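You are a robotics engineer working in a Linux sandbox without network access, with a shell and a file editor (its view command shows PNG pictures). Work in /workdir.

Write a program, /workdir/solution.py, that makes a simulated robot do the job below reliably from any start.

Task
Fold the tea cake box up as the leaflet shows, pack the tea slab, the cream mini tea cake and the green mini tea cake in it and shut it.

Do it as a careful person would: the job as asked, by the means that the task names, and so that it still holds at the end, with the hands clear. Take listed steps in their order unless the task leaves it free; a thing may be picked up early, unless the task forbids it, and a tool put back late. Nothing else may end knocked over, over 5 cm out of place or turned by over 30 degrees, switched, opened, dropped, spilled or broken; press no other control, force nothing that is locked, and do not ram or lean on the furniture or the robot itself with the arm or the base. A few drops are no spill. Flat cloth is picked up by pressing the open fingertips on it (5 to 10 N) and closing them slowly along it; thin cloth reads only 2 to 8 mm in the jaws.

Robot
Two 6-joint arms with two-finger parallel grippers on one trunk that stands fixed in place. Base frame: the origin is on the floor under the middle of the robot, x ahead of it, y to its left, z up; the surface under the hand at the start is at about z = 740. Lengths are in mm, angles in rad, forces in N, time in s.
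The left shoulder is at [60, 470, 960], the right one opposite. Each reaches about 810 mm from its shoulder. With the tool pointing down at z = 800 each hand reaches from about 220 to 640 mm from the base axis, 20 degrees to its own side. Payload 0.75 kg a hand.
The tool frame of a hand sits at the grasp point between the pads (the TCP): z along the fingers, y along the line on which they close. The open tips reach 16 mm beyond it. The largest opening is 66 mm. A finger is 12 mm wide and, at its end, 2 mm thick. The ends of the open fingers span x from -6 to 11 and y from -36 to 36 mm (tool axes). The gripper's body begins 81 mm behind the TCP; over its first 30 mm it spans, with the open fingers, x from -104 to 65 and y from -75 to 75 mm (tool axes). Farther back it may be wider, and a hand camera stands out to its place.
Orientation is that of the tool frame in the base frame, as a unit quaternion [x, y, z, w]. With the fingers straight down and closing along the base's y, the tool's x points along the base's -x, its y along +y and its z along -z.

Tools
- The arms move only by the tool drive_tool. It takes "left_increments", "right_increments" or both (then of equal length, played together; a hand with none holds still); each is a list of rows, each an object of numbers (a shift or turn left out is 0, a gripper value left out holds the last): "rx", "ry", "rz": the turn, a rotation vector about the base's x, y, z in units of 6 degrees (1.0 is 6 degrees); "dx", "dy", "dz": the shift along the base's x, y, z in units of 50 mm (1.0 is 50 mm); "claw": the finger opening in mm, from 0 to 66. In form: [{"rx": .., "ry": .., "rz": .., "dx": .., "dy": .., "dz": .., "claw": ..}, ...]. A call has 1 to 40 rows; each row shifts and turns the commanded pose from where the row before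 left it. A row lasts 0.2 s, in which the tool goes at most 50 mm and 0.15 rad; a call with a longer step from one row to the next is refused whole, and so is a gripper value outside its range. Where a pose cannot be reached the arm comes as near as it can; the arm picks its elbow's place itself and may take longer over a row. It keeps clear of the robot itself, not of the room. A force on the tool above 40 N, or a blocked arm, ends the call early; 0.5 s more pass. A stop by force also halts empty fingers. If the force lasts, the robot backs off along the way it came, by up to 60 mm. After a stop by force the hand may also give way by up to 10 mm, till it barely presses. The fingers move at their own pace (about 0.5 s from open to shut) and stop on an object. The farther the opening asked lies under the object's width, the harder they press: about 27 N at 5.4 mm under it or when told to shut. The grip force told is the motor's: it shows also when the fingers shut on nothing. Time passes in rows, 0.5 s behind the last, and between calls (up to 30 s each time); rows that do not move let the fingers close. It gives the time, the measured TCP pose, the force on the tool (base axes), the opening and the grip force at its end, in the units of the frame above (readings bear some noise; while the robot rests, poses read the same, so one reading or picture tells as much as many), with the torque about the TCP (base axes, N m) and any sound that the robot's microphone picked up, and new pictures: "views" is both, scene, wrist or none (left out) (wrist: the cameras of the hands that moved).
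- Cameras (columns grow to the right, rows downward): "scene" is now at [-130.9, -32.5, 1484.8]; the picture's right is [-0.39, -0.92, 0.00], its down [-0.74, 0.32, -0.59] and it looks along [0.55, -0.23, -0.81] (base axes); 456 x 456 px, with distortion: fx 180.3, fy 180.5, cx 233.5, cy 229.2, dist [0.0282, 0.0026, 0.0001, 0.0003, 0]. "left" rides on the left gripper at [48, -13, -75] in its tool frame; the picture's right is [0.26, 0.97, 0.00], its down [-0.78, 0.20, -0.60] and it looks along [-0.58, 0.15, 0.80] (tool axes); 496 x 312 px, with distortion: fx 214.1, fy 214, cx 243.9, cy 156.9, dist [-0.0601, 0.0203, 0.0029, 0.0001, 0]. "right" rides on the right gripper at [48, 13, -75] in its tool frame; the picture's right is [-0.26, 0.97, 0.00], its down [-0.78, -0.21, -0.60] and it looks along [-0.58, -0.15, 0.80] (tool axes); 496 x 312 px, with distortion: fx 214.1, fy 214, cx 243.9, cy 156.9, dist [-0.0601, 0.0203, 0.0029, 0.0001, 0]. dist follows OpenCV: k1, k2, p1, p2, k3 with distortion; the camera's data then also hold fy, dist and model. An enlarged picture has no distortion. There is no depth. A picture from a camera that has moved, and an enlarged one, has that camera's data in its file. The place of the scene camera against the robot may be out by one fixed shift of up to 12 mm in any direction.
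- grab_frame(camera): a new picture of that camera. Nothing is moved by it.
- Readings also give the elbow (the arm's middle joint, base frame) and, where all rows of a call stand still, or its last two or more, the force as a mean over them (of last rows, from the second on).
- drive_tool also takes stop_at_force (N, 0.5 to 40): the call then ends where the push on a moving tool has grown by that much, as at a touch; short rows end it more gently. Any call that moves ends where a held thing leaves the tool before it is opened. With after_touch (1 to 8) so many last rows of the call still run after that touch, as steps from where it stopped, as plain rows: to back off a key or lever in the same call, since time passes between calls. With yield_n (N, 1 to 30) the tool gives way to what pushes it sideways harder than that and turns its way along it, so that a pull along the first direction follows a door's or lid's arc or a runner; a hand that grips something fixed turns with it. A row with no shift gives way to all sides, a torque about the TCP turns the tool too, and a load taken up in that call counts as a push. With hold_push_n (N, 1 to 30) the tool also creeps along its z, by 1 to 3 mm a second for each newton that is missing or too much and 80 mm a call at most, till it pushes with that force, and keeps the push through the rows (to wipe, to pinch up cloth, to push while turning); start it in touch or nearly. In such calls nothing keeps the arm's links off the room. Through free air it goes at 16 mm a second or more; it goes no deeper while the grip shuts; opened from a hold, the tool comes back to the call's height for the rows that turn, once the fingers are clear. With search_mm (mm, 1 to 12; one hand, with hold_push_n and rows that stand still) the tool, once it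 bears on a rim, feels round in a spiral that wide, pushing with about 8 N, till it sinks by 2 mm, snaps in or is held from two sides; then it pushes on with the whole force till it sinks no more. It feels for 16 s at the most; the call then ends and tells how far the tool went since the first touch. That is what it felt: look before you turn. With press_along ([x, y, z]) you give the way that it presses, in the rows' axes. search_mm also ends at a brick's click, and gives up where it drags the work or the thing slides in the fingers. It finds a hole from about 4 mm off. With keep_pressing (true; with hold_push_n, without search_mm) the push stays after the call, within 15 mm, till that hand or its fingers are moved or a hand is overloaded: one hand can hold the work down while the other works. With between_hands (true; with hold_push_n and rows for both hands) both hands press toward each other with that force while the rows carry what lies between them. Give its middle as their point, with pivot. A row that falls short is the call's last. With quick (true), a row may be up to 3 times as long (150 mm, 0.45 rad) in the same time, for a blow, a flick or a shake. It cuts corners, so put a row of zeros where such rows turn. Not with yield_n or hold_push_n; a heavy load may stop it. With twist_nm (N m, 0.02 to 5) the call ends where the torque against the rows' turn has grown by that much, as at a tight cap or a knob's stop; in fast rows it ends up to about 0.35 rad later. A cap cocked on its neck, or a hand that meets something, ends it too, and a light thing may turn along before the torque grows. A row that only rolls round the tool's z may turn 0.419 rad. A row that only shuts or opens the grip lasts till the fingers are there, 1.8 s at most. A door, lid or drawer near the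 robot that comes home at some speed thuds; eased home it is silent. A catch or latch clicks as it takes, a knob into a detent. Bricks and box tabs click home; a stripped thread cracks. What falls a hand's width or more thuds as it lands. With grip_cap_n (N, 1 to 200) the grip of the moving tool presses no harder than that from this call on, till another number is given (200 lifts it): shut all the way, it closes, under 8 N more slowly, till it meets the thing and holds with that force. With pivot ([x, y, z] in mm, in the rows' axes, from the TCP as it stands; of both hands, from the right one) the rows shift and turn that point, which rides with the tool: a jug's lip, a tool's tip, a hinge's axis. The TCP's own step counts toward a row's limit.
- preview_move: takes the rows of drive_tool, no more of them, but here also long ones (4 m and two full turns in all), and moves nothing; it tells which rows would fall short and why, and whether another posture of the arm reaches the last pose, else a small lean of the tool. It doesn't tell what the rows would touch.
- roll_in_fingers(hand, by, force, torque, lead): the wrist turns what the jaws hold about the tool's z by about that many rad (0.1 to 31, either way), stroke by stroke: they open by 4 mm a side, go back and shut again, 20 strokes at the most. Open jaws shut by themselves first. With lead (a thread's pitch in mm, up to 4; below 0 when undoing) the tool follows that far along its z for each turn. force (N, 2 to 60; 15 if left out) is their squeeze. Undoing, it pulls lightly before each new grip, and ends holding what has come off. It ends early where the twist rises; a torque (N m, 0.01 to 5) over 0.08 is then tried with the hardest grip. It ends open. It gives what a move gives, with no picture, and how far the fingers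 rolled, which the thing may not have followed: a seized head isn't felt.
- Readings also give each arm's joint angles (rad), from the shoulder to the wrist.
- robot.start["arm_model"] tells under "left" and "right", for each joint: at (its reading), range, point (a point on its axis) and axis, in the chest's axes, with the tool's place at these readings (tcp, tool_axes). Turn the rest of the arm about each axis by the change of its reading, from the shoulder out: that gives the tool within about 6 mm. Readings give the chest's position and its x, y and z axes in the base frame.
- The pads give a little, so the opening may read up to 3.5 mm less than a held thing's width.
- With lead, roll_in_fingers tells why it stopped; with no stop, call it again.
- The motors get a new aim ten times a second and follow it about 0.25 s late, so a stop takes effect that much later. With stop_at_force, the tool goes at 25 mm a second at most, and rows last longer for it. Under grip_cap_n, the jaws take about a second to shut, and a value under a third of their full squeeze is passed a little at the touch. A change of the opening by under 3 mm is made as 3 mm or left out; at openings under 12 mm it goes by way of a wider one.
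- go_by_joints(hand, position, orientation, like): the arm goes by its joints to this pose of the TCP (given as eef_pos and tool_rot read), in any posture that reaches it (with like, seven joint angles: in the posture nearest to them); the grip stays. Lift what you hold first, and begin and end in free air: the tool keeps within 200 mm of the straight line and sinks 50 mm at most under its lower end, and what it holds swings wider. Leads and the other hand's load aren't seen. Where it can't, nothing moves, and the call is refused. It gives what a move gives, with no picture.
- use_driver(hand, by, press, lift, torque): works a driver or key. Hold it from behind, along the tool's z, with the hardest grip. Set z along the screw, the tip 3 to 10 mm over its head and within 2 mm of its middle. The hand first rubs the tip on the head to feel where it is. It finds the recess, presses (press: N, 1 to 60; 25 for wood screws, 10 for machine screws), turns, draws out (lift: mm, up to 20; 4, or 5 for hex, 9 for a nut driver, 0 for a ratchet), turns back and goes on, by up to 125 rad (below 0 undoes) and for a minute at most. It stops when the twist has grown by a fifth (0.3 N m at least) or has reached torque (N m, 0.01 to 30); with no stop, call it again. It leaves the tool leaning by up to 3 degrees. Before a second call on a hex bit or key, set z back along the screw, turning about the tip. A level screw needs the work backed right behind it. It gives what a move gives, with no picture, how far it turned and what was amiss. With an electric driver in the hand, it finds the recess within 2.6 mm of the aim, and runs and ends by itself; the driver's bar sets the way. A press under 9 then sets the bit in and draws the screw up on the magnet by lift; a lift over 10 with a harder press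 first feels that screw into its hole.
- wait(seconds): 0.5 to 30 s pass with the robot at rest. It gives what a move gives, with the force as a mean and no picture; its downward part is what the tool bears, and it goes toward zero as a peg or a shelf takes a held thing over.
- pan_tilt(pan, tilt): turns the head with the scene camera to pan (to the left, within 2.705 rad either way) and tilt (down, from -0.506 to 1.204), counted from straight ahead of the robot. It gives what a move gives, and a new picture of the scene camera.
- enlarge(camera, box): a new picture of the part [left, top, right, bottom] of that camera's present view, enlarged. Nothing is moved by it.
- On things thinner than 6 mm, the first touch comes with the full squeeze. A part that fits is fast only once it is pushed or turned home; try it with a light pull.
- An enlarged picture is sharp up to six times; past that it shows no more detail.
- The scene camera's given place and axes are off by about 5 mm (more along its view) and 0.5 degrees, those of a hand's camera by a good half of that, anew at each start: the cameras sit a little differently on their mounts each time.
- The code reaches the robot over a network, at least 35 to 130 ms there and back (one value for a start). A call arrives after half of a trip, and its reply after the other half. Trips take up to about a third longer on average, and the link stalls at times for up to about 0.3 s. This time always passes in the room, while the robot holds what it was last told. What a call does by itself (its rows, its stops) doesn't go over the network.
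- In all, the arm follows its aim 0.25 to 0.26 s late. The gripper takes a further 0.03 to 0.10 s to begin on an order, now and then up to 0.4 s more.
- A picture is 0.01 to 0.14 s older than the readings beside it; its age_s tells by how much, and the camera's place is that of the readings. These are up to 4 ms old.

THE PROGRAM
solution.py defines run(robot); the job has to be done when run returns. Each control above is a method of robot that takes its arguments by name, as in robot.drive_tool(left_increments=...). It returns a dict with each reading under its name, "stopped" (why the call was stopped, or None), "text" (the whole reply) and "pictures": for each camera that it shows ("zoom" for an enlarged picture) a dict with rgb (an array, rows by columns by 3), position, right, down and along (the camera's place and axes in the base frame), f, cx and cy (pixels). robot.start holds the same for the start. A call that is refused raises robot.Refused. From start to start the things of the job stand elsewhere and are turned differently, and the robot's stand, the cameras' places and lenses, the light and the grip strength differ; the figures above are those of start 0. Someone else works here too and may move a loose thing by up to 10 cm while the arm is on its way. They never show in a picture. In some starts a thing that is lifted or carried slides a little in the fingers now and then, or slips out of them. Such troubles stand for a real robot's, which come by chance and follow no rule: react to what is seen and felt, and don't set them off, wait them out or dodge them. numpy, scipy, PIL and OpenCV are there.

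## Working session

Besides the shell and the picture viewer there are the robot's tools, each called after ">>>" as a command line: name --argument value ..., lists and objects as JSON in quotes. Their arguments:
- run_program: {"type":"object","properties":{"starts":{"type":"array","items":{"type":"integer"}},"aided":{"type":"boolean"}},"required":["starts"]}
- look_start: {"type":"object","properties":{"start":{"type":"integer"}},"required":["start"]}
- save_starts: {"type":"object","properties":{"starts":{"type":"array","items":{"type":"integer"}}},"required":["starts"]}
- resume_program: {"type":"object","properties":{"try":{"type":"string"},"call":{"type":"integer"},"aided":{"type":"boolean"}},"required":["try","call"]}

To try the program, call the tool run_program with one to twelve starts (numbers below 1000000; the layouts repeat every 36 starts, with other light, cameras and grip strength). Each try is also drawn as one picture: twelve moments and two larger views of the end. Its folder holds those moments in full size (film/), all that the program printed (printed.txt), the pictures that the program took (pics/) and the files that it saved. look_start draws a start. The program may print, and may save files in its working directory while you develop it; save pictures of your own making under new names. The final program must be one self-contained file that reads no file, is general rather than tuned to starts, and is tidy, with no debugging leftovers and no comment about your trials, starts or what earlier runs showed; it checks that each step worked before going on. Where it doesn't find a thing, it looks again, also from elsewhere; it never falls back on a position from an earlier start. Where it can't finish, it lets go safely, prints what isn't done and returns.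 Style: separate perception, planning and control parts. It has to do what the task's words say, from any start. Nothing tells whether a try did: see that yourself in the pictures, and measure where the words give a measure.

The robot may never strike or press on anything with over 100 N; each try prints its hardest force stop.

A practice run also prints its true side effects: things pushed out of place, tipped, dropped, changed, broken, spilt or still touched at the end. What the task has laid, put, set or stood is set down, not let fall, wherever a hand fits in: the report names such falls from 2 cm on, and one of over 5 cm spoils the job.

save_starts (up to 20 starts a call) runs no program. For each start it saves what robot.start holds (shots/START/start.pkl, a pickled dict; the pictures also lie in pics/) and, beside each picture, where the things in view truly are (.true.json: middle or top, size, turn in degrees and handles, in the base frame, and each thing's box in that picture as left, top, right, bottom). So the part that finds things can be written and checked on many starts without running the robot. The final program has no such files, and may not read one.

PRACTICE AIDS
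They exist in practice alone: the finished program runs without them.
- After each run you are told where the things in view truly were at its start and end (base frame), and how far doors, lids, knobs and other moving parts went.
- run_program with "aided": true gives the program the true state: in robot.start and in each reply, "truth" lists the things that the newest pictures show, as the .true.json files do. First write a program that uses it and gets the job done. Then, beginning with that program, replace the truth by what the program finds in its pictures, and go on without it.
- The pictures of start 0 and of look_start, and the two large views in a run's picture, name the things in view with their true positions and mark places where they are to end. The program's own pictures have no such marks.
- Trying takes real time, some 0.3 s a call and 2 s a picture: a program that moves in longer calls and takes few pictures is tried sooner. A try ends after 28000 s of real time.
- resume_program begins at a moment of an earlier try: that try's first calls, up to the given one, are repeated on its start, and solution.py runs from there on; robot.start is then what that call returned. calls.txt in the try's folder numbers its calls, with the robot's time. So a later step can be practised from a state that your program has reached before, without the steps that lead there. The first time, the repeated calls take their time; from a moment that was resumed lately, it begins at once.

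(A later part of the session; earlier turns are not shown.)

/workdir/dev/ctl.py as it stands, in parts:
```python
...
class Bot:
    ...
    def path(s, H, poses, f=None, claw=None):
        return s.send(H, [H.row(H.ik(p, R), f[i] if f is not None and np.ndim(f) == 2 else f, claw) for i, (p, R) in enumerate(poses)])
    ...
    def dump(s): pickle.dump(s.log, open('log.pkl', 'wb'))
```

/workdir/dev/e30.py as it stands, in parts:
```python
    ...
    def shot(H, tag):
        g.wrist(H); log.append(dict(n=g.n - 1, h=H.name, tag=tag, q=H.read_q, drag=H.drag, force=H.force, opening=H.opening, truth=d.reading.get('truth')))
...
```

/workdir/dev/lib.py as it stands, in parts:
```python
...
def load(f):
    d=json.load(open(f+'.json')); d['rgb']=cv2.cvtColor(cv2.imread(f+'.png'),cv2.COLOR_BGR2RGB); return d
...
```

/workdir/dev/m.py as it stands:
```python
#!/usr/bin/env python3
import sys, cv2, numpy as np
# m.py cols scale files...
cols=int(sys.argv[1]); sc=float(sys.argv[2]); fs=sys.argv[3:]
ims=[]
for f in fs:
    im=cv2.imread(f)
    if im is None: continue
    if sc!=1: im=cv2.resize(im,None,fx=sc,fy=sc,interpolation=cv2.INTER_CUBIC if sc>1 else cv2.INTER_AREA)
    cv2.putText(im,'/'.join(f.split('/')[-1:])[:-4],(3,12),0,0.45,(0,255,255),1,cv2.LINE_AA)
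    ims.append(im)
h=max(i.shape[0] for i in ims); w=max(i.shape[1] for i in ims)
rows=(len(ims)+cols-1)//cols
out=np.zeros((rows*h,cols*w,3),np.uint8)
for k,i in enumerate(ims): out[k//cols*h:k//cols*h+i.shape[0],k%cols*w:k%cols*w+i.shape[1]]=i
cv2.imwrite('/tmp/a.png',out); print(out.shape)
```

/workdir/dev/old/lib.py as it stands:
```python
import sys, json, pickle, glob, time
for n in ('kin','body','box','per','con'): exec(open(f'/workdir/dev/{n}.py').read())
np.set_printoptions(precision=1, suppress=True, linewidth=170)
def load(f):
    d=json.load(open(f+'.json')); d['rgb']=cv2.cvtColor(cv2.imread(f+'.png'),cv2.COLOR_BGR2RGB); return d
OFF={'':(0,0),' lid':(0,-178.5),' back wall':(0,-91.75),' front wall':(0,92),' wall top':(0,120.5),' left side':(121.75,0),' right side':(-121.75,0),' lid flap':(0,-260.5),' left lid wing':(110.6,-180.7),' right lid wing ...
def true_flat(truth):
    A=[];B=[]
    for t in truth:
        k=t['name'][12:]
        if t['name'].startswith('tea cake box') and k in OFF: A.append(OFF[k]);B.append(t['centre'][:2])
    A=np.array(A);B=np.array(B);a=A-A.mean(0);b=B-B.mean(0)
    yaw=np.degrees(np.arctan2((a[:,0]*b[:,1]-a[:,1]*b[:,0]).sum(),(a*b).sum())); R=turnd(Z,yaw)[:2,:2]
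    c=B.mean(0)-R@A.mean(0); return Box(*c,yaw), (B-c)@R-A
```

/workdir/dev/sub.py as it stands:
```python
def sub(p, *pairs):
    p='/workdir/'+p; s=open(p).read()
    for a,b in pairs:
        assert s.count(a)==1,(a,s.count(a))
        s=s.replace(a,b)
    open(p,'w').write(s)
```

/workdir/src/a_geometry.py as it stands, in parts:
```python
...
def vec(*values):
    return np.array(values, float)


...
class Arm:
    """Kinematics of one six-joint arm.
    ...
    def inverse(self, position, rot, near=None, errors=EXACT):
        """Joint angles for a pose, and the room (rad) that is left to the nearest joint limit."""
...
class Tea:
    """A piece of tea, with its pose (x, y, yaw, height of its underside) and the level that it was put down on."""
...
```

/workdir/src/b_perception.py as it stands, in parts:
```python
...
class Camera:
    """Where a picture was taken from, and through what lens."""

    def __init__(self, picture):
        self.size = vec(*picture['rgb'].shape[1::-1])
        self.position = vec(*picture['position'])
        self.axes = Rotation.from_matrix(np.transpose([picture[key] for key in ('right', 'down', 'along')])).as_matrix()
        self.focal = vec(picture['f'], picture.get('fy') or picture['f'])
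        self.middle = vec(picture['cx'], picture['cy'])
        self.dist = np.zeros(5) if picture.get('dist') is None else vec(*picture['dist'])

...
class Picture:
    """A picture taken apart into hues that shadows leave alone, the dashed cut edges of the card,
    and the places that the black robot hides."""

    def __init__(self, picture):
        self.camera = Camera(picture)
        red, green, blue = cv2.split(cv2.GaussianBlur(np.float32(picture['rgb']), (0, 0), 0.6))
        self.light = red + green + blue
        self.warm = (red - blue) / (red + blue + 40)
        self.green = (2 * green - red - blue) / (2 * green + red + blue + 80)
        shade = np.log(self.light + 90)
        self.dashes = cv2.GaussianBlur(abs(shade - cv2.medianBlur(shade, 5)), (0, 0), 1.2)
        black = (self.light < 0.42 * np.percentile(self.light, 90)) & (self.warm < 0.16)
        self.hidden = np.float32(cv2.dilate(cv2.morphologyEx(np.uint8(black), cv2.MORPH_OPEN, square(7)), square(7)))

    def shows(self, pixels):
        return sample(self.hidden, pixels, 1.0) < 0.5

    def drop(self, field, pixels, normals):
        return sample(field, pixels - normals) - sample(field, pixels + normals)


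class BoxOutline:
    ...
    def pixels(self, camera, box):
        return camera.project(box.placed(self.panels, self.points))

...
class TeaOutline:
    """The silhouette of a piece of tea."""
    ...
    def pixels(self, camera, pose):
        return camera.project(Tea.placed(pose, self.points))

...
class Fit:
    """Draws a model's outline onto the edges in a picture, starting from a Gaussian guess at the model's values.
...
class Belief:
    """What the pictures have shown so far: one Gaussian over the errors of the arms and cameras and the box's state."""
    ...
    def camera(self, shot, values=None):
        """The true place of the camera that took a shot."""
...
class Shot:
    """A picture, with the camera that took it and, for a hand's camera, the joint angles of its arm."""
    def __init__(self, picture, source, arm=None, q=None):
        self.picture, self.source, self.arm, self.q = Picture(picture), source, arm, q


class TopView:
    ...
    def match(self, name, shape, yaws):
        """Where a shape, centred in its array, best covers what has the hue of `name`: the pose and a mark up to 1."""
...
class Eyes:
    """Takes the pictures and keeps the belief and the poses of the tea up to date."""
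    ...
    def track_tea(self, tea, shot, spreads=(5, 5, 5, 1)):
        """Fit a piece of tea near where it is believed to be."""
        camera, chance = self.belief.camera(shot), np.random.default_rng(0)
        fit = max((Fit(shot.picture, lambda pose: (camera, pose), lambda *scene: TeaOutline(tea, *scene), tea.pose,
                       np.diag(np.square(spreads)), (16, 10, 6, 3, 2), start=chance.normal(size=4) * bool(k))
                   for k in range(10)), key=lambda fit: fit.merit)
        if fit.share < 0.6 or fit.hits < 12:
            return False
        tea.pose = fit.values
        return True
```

View /tmp/a.png

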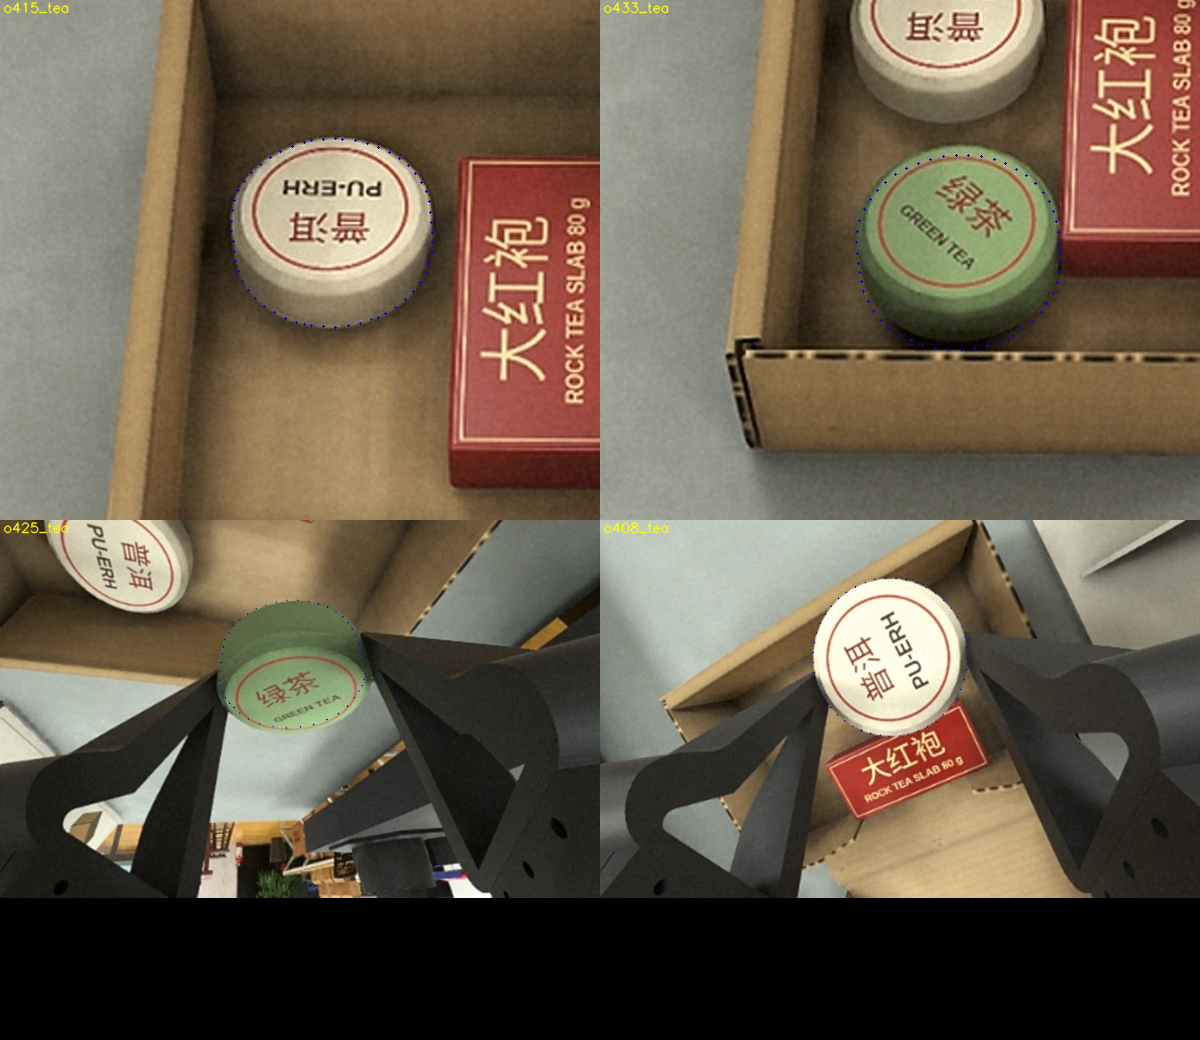

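```bash
cd /workdir && cat > dev/teaset.py <<'EOF'
# builds /tmp/teaset.pkl from runs: (tag, name, picture, camera errors handled by snapshot belief, prior, spreads)
import sys, re, os; sys.path.insert(0,'/workdir/dev')
from lib import *
st=pickle.load(open('/workdir/shots/0/start.pkl','rb'))
def tool(h,r): return vec(*r[h+'_eef_pos']), Rotation.from_quat(r[h+'_tool_rot']).as_matrix()
c=Camera(st['pictures']['right']); p,R=tool('right',st); mount=(R.T@(c.position-p), R.T@c.axes)
out=[]
for d in sorted(glob.glob('/workdir/runs/'+sys.argv[1]+'*')):
    calls=[int(l.split()[0]) for l in open(d+'/calls.txt') if l.split()[-1] in ('enlarge','grab_frame','pan_tilt')]
    pics=[f[:-4] for f in sorted(glob.glob(d+'/pics/*.png')) if not os.path.basename(f).startswith('000')]
    assert len(calls)==len(pics),(d,len(calls),len(pics)); pic=dict(zip(calls,pics))
    snaps={int(f[-7:-4]):f for f in glob.glob(d+'/snap*.pkl')}
    for l in open(d+'/log.txt'):
        m=re.match(r' *(\d+) +(tea slab|cream cake|green cake) (right|scene) (FAIL )?([\d.]+)/\d+ \[(.*?)\] shift \[(.*?)\]',l)
        if not m: continue
        n=int(m[1]); pose=np.array(m[6].split(),float); prior=pose-np.array(m[7].split(),float); P=load(pic[n])
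        s=pickle.load(open(snaps[min((k for k in snaps if k>5),key=lambda k:abs(k-n))],'rb')); b=Belief(); b.values=s['values']
        q=None
        if m[3]=='right':
            c=Camera(P); R=c.axes@mount[1].T; q=Arm(-1).inverse(c.position-R@mount[0],R)[0]
        out.append((f'{d[-7:]}:{n}',m[2],P,m[3],q,s['values'],prior,float(m[5])))
pickle.dump(out,open('/tmp/teaset.pkl','wb')); print(len(out))
EOF
python3 dev/teaset.py 067
python3 - <<'EOF'
import sys; sys.path.insert(0,'/workdir/dev')
from sub import sub
sub('/workdir/src/b_perception.py',
('''    def __init__(self, picture):
        self.camera = Camera(picture)
        red, green, blue = cv2.split(cv2.GaussianBlur(np.float32(picture['rgb']), (0, 0), 0.6))
''','''    def __init__(self, picture, unprinted=False):
        self.camera, rgb = Camera(picture), np.uint8(picture['rgb'])
        if unprinted:
            rgb = cv2.medianBlur(rgb, 11)
        red, green, blue = cv2.split(cv2.GaussianBlur(np.float32(rgb), (0, 0), 0.6))
'''),
('''    and the places that the black robot hides."""''','''    and the places that the black robot hides. If `unprinted`, thin lines and letters are wiped out first."""'''),
('''        self.picture, self.source, self.arm, self.q = Picture(picture), source, arm, q
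''','''        self.taken, self.picture, self.source, self.arm, self.q = picture, Picture(picture), source, arm, q
'''),
('''        camera, chance = self.belief.camera(shot), np.random.default_rng(0)
        fit = max((Fit(shot.picture, lambda pose''','''        camera, picture, chance = self.belief.camera(shot), Picture(shot.taken, True), np.random.default_rng(0)
        fit = max((Fit(picture, lambda pose'''))
EOF
cat > dev/teatest.py <<'EOF'
import sys; sys.path.insert(0,'/workdir/dev')
from lib import *
S=pickle.load(open('/tmp/teaset.pkl','rb')); rng=np.random.default_rng(1); fits=[]
_F=Fit.__init__
def F(s,*a,**k): _F(s,*a,**k); fits.append(s)
Fit.__init__=F
bad=[]; shares=[]; t0=time.time()
for tag,name,P,src,q,values,prior,old in S:
    e=Eyes.__new__(Eyes); e.belief=Belief(); e.belief.values=values; shot=Shot(P,src,Arm(-1),q); held=prior[3]>750; res=[]
    for k in range(3):
        t=Tea(name); t.pose=prior+(k>0)*rng.normal(size=4)*(vec(3,3,2,1) if held else vec(5,5,3,0.5)); fits.clear()
        ok=e.track_tea(t,shot,*([(4,4,4,2)] if held else [])); f=max(fits,key=lambda f:f.merit); res.append((f.share,f.values))
    spread=max(np.linalg.norm(r[1][:2]-res[0][1][:2]) for r in res); shares.append(res[0][0])
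    if min(r[0] for r in res)<.8 or spread>2:
        print(tag,name,src,'held' if held else '',old,[round(r[0],2) for r in res],'spread',round(spread,1),'shift',res[0][1]-prior)
        cam=e.belief.camera(shot); o=TeaOutline(t,cam,res[0][1]); im=cv2.medianBlur(P['rgb'],11)[...,::-1].copy(); px=o.pixels(cam,res[0][1])
        for u in px: cv2.circle(im,tuple(np.round(u).astype(int).tolist()),1,(255,0,0),-1)
        c=px.mean(0).astype(int); im=cv2.copyMakeBorder(im,200,200,200,200,cv2.BORDER_CONSTANT)[c[1]+50:c[1]+350,c[0]+50:c[0]+350]; f=f'/tmp/t_{tag[-6:]}.png'; cv2.imwrite(f,im); bad.append(f)
print(len(S),'mean share',np.mean(shares),'old',np.mean([s[-1] for s in S]),(time.time()-t0)/len(S)/3)
import os; os.system('python3 /workdir/dev/m.py 5 1 '+' '.join(bad[:15]))
EOF
python3 dev/teatest.py
```

```text
140
_start0:389 cream cake right  1.0 [np.float64(1.0), np.float64(1.0), np.float64(0.4)] spread 7.4 shift [-0.  -0.4 -0.1  1. ]
_start0:441 green cake scene  0.6 [np.float64(0.63), np.float64(0.68), np.float64(0.78)] spread 9.1 shift [-3.7 -5.2 -0.2 -0.1]
start10:45 green cake right  1.0 [np.float64(1.0), np.float64(1.0), np.float64(0.4)] spread 7.4 shift [ 0.3 -0.8 -0.4  0.3]
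start10:51 green cake right held 0.73 [np.float64(1.0), np.float64(1.03), np.float64(0.7)] spread 2.1 shift [ 0.5  0.1 -0.3 -0.5]
start10:61 cream cake right  0.42 [np.float64(1.0), np.float64(0.44), np.float64(0.38)] spread 7.4 shift [ 0.  -1.4 -0.4  1.3]
start10:68 cream cake right held 1.03 [np.float64(1.03), np.float64(1.05), np.float64(0.37)] spread 7.7 shift [-1.  -0.1 -0.1 -1.6]
start10:85 tea slab right held 1.07 [np.float64(1.06), np.float64(0.9), np.float64(1.06)] spread 2.5 shift [-3.1 -1.7 -0.6 -2.9]
start10:372 cream cake scene  0.8 [np.float64(0.78), np.float64(0.83), np.float64(0.81)] spread 0.4 shift [-0.5 -0.1  0.2  0.1]
start10:390 tea slab right held 0.94 [np.float64(0.92), np.float64(0.97), np.float64(0.97)] spread 3.7 shift [-0.9  1.1 -0.1 -5.6]
start10:402 cream cake right  1.0 [np.float64(1.0), np.float64(0.38), np.float64(0.23)] spread 20.8 shift [ 1.6 -0.8  0.   1.5]
start10:408 cream cake right held 1.0 [np.float64(1.0), np.float64(1.0), np.float64(0.62)] spread 6.7 shift [1.2 1.9 0.  1. ]
start10:433 green cake scene  0.63 [np.float64(0.67), np.float64(0.61), np.float64(0.75)] spread 2.3 shift [-4.8 -5.5 -0.2 -0.2]
start11:37 cream cake scene  0.73 [np.float64(0.75), np.float64(0.87), np.float64(0.78)] spread 0.4 shift [ 3.7 -2.1 -0.2  0.3]
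start11:41 cream cake scene  0.73 [np.float64(0.75), np.float64(0.85), np.float64(0.73)] spread 0.4 shift [ 0.4  0.1 -0.1  0.2]
start11:63 cream cake right  1.0 [np.float64(1.0), np.float64(0.38), np.float64(0.38)] spread 6.6 shift [-0.2 -0.2 -0.1  0.7]
start11:70 cream cake right held 0.44 [np.float64(0.51), np.float64(0.38), np.float64(0.51)] spread 5.2 shift [-2.8 -0.   0.1 -4.8]
start11:78 cream cake scene  0.7 [np.float64(0.7), np.float64(0.74), np.float64(0.75)] spread 1.0 shift [1.  1.4 0.  0.1]
start11:103 cream cake scene  0.7 [np.float64(0.7), np.float64(0.72), np.float64(0.72)] spread 0.6 shift [-0.3 -0.3  0.1  0.1]
start11:131 cream cake scene  0.72 [np.float64(0.72), np.float64(0.68), np.float64(0.7)] spread 0.3 shift [ 0.1  0.1 -0.2  0.1]
start11:195 cream cake scene  0.72 [np.float64(0.72), np.float64(0.7), np.float64(0.7)] spread 0.6 shift [-0.9  0.3  0.1  0.1]
start11:275 cream cake scene  0.7 [np.float64(0.7), np.float64(0.79), np.float64(0.68)] spread 0.3 shift [-0.3 -0.1 -0.2  0.2]
start11:301 cream cake scene  0.66 [np.float64(0.66), np.float64(0.77), np.float64(0.68)] spread 0.2 shift [-0.   0.5 -0.   0.1]
start11:347 cream cake scene  0.7 [np.float64(0.7), np.float64(0.7), np.float64(0.7)] spread 0.3 shift [-0.5 -0.1 -0.1  0.1]
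start11:371 tea slab right held 0.89 [np.float64(0.97), np.float64(0.98), np.float64(0.89)] spread 3.0 shift [-3.6  0.2 -2.1 -3.2]
start11:379 cream cake scene  0.7 [np.float64(0.7), np.float64(0.75), np.float64(0.77)] spread 0.6 shift [-0.9 -0.5  0.1  0.1]
start11:388 cream cake right held 0.76 [np.float64(0.76), np.float64(0.73), np.float64(0.73)] spread 0.2 shift [-0.  -0.3 -0.4 -4.4]
start11:414 green cake scene  0.67 [np.float64(0.71), np.float64(0.81), np.float64(0.67)] spread 1.9 shift [-4.3 -0.3 -0.7 -0.2]
_start2:61 cream cake right  1.0 [np.float64(1.0), np.float64(1.0), np.float64(0.42)] spread 7.0 shift [-0.3 -0.2 -0.2  1.3]
_start2:68 cream cake right held 1.03 [np.float64(1.03), np.float64(1.03), np.float64(0.66)] spread 2.7 shift [ 0.1  0.3  0.5 -0.1]
_start3:37 cream cake scene  0.74 [np.float64(0.78), np.float64(0.76), np.float64(0.85)] spread 0.5 shift [ 4.7 -1.9  0.2  0.3]
_start3:41 cream cake scene  0.76 [np.float64(0.76), np.float64(0.78), np.float64(0.75)] spread 0.4 shift [-0.2 -0.2  0.3  0.1]
_start3:64 green cake right  1.0 [np.float64(1.0), np.float64(0.4), np.float64(1.0)] spread 5.6 shift [-0.3  0.1 -0.1  0.4]
_start3:70 green cake right held 1.0 [np.float64(1.0), np.float64(1.0), np.float64(0.6)] spread 1.9 shift [-0.5  0.3  0.4 -0.6]
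_start3:110 cream cake scene  0.76 [np.float64(0.76), np.float64(0.76), np.float64(0.78)] spread 0.3 shift [0.  0.3 0.2 0.1]
_start3:138 cream cake scene  0.76 [np.float64(0.74), np.float64(0.81), np.float64(0.76)] spread 1.0 shift [-0.2  0.3 -0.   0.1]
_start3:201 cream cake scene  0.76 [np.float64(0.76), np.float64(0.78), np.float64(0.78)] spread 0.4 shift [-0.6 -0.1 -0.1  0.1]
_start4:45 cream cake right  1.0 [np.float64(1.0), np.float64(0.35), np.float64(0.4)] spread 6.5 shift [-0.9  0.3 -0.4  0.7]
_start4:51 cream cake right held 1.0 [np.float64(1.03), np.float64(0.56), np.float64(0.64)] spread 2.3 shift [ 1.3 -0.8  0.1 -0.1]
_start4:333 tea slab right  1.0 [np.float64(1.0), np.float64(0.79), np.float64(1.0)] spread 3.6 shift [ 0.4 -1.  -0.2 -0.2]
_start4:339 tea slab right held 0.9 [np.float64(1.0), np.float64(0.88), np.float64(0.95)] spread 3.5 shift [-3.4 -1.1 -0.2 -2.5]
_start4:351 cream cake right  0.35 [np.float64(0.38), np.float64(0.4), np.float64(1.0)] spread 7.9 shift [-4.9  0.5  0.3 -0.2]
_start4:361 cream cake right  0.35 [np.float64(0.38), np.float64(0.38), np.float64(0.38)] spread 12.6 shift [-5.   0.  -0.4 -0.2]
_start4:371 cream cake right  0.35 [np.float64(0.35), np.float64(0.38), np.float64(0.38)] spread 12.8 shift [-2.8 -0.5 -0.1 -0.2]
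_start4:381 cream cake right  0.35 [np.float64(0.35), np.float64(0.4), np.float64(0.35)] spread 6.4 shift [-2.   0.7 -0.3 -0.2]
_start4:391 cream cake right  0.33 [np.float64(0.35), np.float64(0.42), np.float64(0.35)] spread 6.7 shift [-5.1 -0.4  0.1 -0.1]
start44:61 green cake right  1.0 [np.float64(1.0), np.float64(0.4), np.float64(1.0)] spread 7.1 shift [-2.  -0.4  0.2 -0.1]
start44:68 green cake right held 0.72 [np.float64(0.7), np.float64(0.7), np.float64(0.77)] spread 1.4 shift [ 2.1 -1.2 -0.  -4.2]
start44:456 cream cake right  1.0 [np.float64(1.0), np.float64(0.33), np.float64(0.4)] spread 17.5 shift [ 1.2 -2.2  0.  -0.1]
_start6:37 cream cake scene  0.78 [np.float64(0.78), np.float64(0.8), np.float64(0.85)] spread 0.4 shift [ 1.5 -0.6 -0.9  0.2]
_start6:41 cream cake scene  0.76 [np.float64(0.76), np.float64(0.8), np.float64(0.82)] spread 0.4 shift [ 0.  -0.1 -0.8  0.1]
_start6:45 green cake right  1.0 [np.float64(1.0), np.float64(1.0), np.float64(0.43)] spread 8.0 shift [-0.6 -0.1 -0.1  0.4]
_start6:51 green cake right held 1.0 [np.float64(1.0), np.float64(1.0), np.float64(0.38)] spread 7.6 shift [ 0.   0.7  0.1 -1.4]
_start6:62 tea slab right  1.0 [np.float64(1.0), np.float64(0.97), np.float64(1.0)] spread 2.5 shift [-1.6  0.2 -0.  -0. ]
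_start6:69 tea slab right held 1.02 [np.float64(0.98), np.float64(1.04), np.float64(0.88)] spread 3.7 shift [ 1.3 -1.7  0.3 -0.3]
_start6:80 cream cake right  1.0 [np.float64(1.0), np.float64(0.4), np.float64(1.0)] spread 7.9 shift [-0.6 -0.6 -0.   1. ]
_start6:86 cream cake right held 0.52 [np.float64(0.62), np.float64(0.62), np.float64(0.43)] spread 6.2 shift [-0.8 -1.8 -0.1 -4.9]
_start6:94 cream cake scene  0.81 [np.float64(0.83), np.float64(0.89), np.float64(0.8)] spread 0.2 shift [ 4.7  3.4 -0.2  0.2]
_start7:45 green cake right  1.0 [np.float64(1.0), np.float64(0.4), np.float64(1.0)] spread 7.9 shift [-0.   0.3  0.3  0.5]
_start7:51 green cake right held 0.43 [np.float64(1.0), np.float64(0.44), np.float64(1.0)] spread 7.5 shift [-0.5 -0.9 -0.2 -0.9]
_start7:115 tea slab right  1.0 [np.float64(1.02), np.float64(1.0), np.float64(0.83)] spread 2.4 shift [ 0.3  0.2 -0.5 -0.1]
_start7:210 tea slab right  1.0 [np.float64(1.0), np.float64(1.0), np.float64(1.0)] spread 2.3 shift [ 1.2 -0.4 -0.5 -0.4]
_start7:228 tea slab right  0.99 [np.float64(0.99), np.float64(1.01), np.float64(1.01)] spread 2.3 shift [ 0.8 -0.5 -0.6 -0.4]
_start7:235 tea slab right held 0.9 [np.float64(0.93), np.float64(0.92), np.float64(0.93)] spread 2.4 shift [-1.6  0.  -0.6 -3.5]
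_start7:261 cream cake scene  0.0 [np.float64(0.0), np.float64(0.0), np.float64(0.0)] spread 10.4 shift [0. 0. 0. 0.]
_start7:263 cream cake scene  0.77(900, 1500, 3)
 [np.float64(0.77), np.float64(0.82), np.float64(0.77)] spread 0.7 shift [-3.7  1.4  0.5  0.1]
_start7:266 cream cake right  1.0 [np.float64(1.0), np.float64(0.38), np.float64(1.0)] spread 8.3 shift [ 0.4 -0.4  0.   1.2]
_start7:279 cream cake scene  0.79 [np.float64(0.79), np.float64(0.8), np.float64(0.77)] spread 0.5 shift [ 2.4  1.1 -0.5  0.2]
_start9:37 cream cake scene  0.77 [np.float64(0.77), np.float64(0.79), np.float64(0.77)] spread 0.2 shift [ 1.7 -1.   0.5  0.2]
_start9:41 cream cake scene  0.74 [np.float64(0.74), np.float64(0.82), np.float64(0.81)] spread 0.5 shift [-0.1 -0.1 -0.1  0.2]
_start9:86 cream cake right held 0.63 [np.float64(0.63), np.float64(0.66), np.float64(0.65)] spread 2.3 shift [-2.3  0.8 -0.  -4.8]
_start9:94 cream cake scene  0.75 [np.float64(0.75), np.float64(0.79), np.float64(0.75)] spread 0.6 shift [ 2.4 -0.4 -0.5  0.2]
_start9:97 green cake right  1.0 [np.float64(1.0), np.float64(0.38), np.float64(0.42)] spread 7.5 shift [ 0.1 -0.2 -0.   1. ]
_start9:104 green cake right held 1.03 [np.float64(1.03), np.float64(0.4), np.float64(0.78)] spread 6.0 shift [-0.2 -0.1  0.4 -0.7]
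_start9:176 cream cake scene  0.79 [np.float64(0.79), np.float64(0.75), np.float64(0.8)] spread 0.7 shift [0.5 0.2 0.1 0.2]
_start9:474 tea slab right held 1.0 [np.float64(0.98), np.float64(0.96), np.float64(0.95)] spread 2.3 shift [-0.8  0.  -0.7 -3.1]
_start9:486 cream cake right  1.0 [np.float64(1.0), np.float64(0.4), np.float64(0.35)] spread 7.2 shift [ 1.1 -1.1 -0.2  1.4]
_start9:493 cream cake right held 0.97 [np.float64(0.97), np.float64(1.03), np.float64(0.66)] spread 3.5 shift [-0.4 -1.3  0.1  2.2]
_start9:505 green cake right  1.0 [np.float64(1.0), np.float64(0.4), np.float64(0.38)] spread 7.6 shift [ 0.4 -0.1 -0.1  0.9]
_start9:512 green cake right held 0.72 [np.float64(0.68), np.float64(0.71), np.float64(0.59)] spread 5.7 shift [ 1.5  2.5  0.1 -4.1]
_start9:520 green cake scene  0.77 [np.float64(0.79), np.float64(0.78), np.float64(0.7)] spread 1.3 shift [-7.   1.4  0.4 -0.2]
140 mean share 0.8925495267154078 old 0.8774285714285713 0.2646490551176525Traceback (most recent call last):
  File "<stdin>", line 3, in <module>
  File "/workdir/dev/sub.py", line 2, in sub
    p='/workdir/'+p; s=open(p).read()
                       ~~~~^^^
FileNotFoundError: [Errno 2] No such file or directory: '/workdir//workdir/src/b_perception.py'
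```

```bash
cd /workdir && python3 - <<'EOF'
import sys; sys.path.insert(0,'/workdir/dev')
from sub import sub
sub('src/b_perception.py',
('''    def __init__(self, picture):
        self.camera = Camera(picture)
        red, green, blue = cv2.split(cv2.GaussianBlur(np.float32(picture['rgb']), (0, 0), 0.6))
''','''    def __init__(self, picture, unprinted=False):
        self.camera, rgb = Camera(picture), np.uint8(picture['rgb'])
        if unprinted:
            rgb = cv2.medianBlur(rgb, 11)
        red, green, blue = cv2.split(cv2.GaussianBlur(np.float32(rgb), (0, 0), 0.6))
'''),
('''    and the places that the black robot hides."""''','''    and the places that the black robot hides. If `unprinted`, thin lines and letters are wiped out first."""'''),
('''        self.picture, self.source, self.arm, self.q = Picture(picture), source, arm, q
''','''        self.taken, self.picture, self.source, self.arm, self.q = picture, Picture(picture), source, arm, q
'''),
('''        camera, chance = self.belief.camera(shot), np.random.default_rng(0)
        fit = max((Fit(shot.picture, lambda pose''','''        camera, picture, chance = self.belief.camera(shot), Picture(shot.taken, True), np.random.default_rng(0)
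        fit = max((Fit(picture, lambda pose'''))
sub('dev/teatest.py',("[round(r[0],2) for r in res]","' '.join(f'{r[0]:.2f}' for r in res)"),("<.8 or spread>2:","<.72 or spread>3:"))
EOF
python3 dev/teatest.py | cut -c1-110
```

```text
(300, 1500, 3)
start10:402 cream cake right  1.0 1.00 1.00 0.14 spread 22.2 shift [ 1.5 -0.8 -0.   0.6]
_start4:333 tea slab right  1.0 1.00 0.81 1.00 spread 3.2 shift [ 0.4 -0.9 -0.3 -1.6]
_start7:261 cream cake scene  0.0 0.00 0.00 0.00 spread 10.4 shift [0. 0. 0. 0.]
140 mean share 0.9610346195256544 old 0.8774285714285713 0.31676813136963616
```

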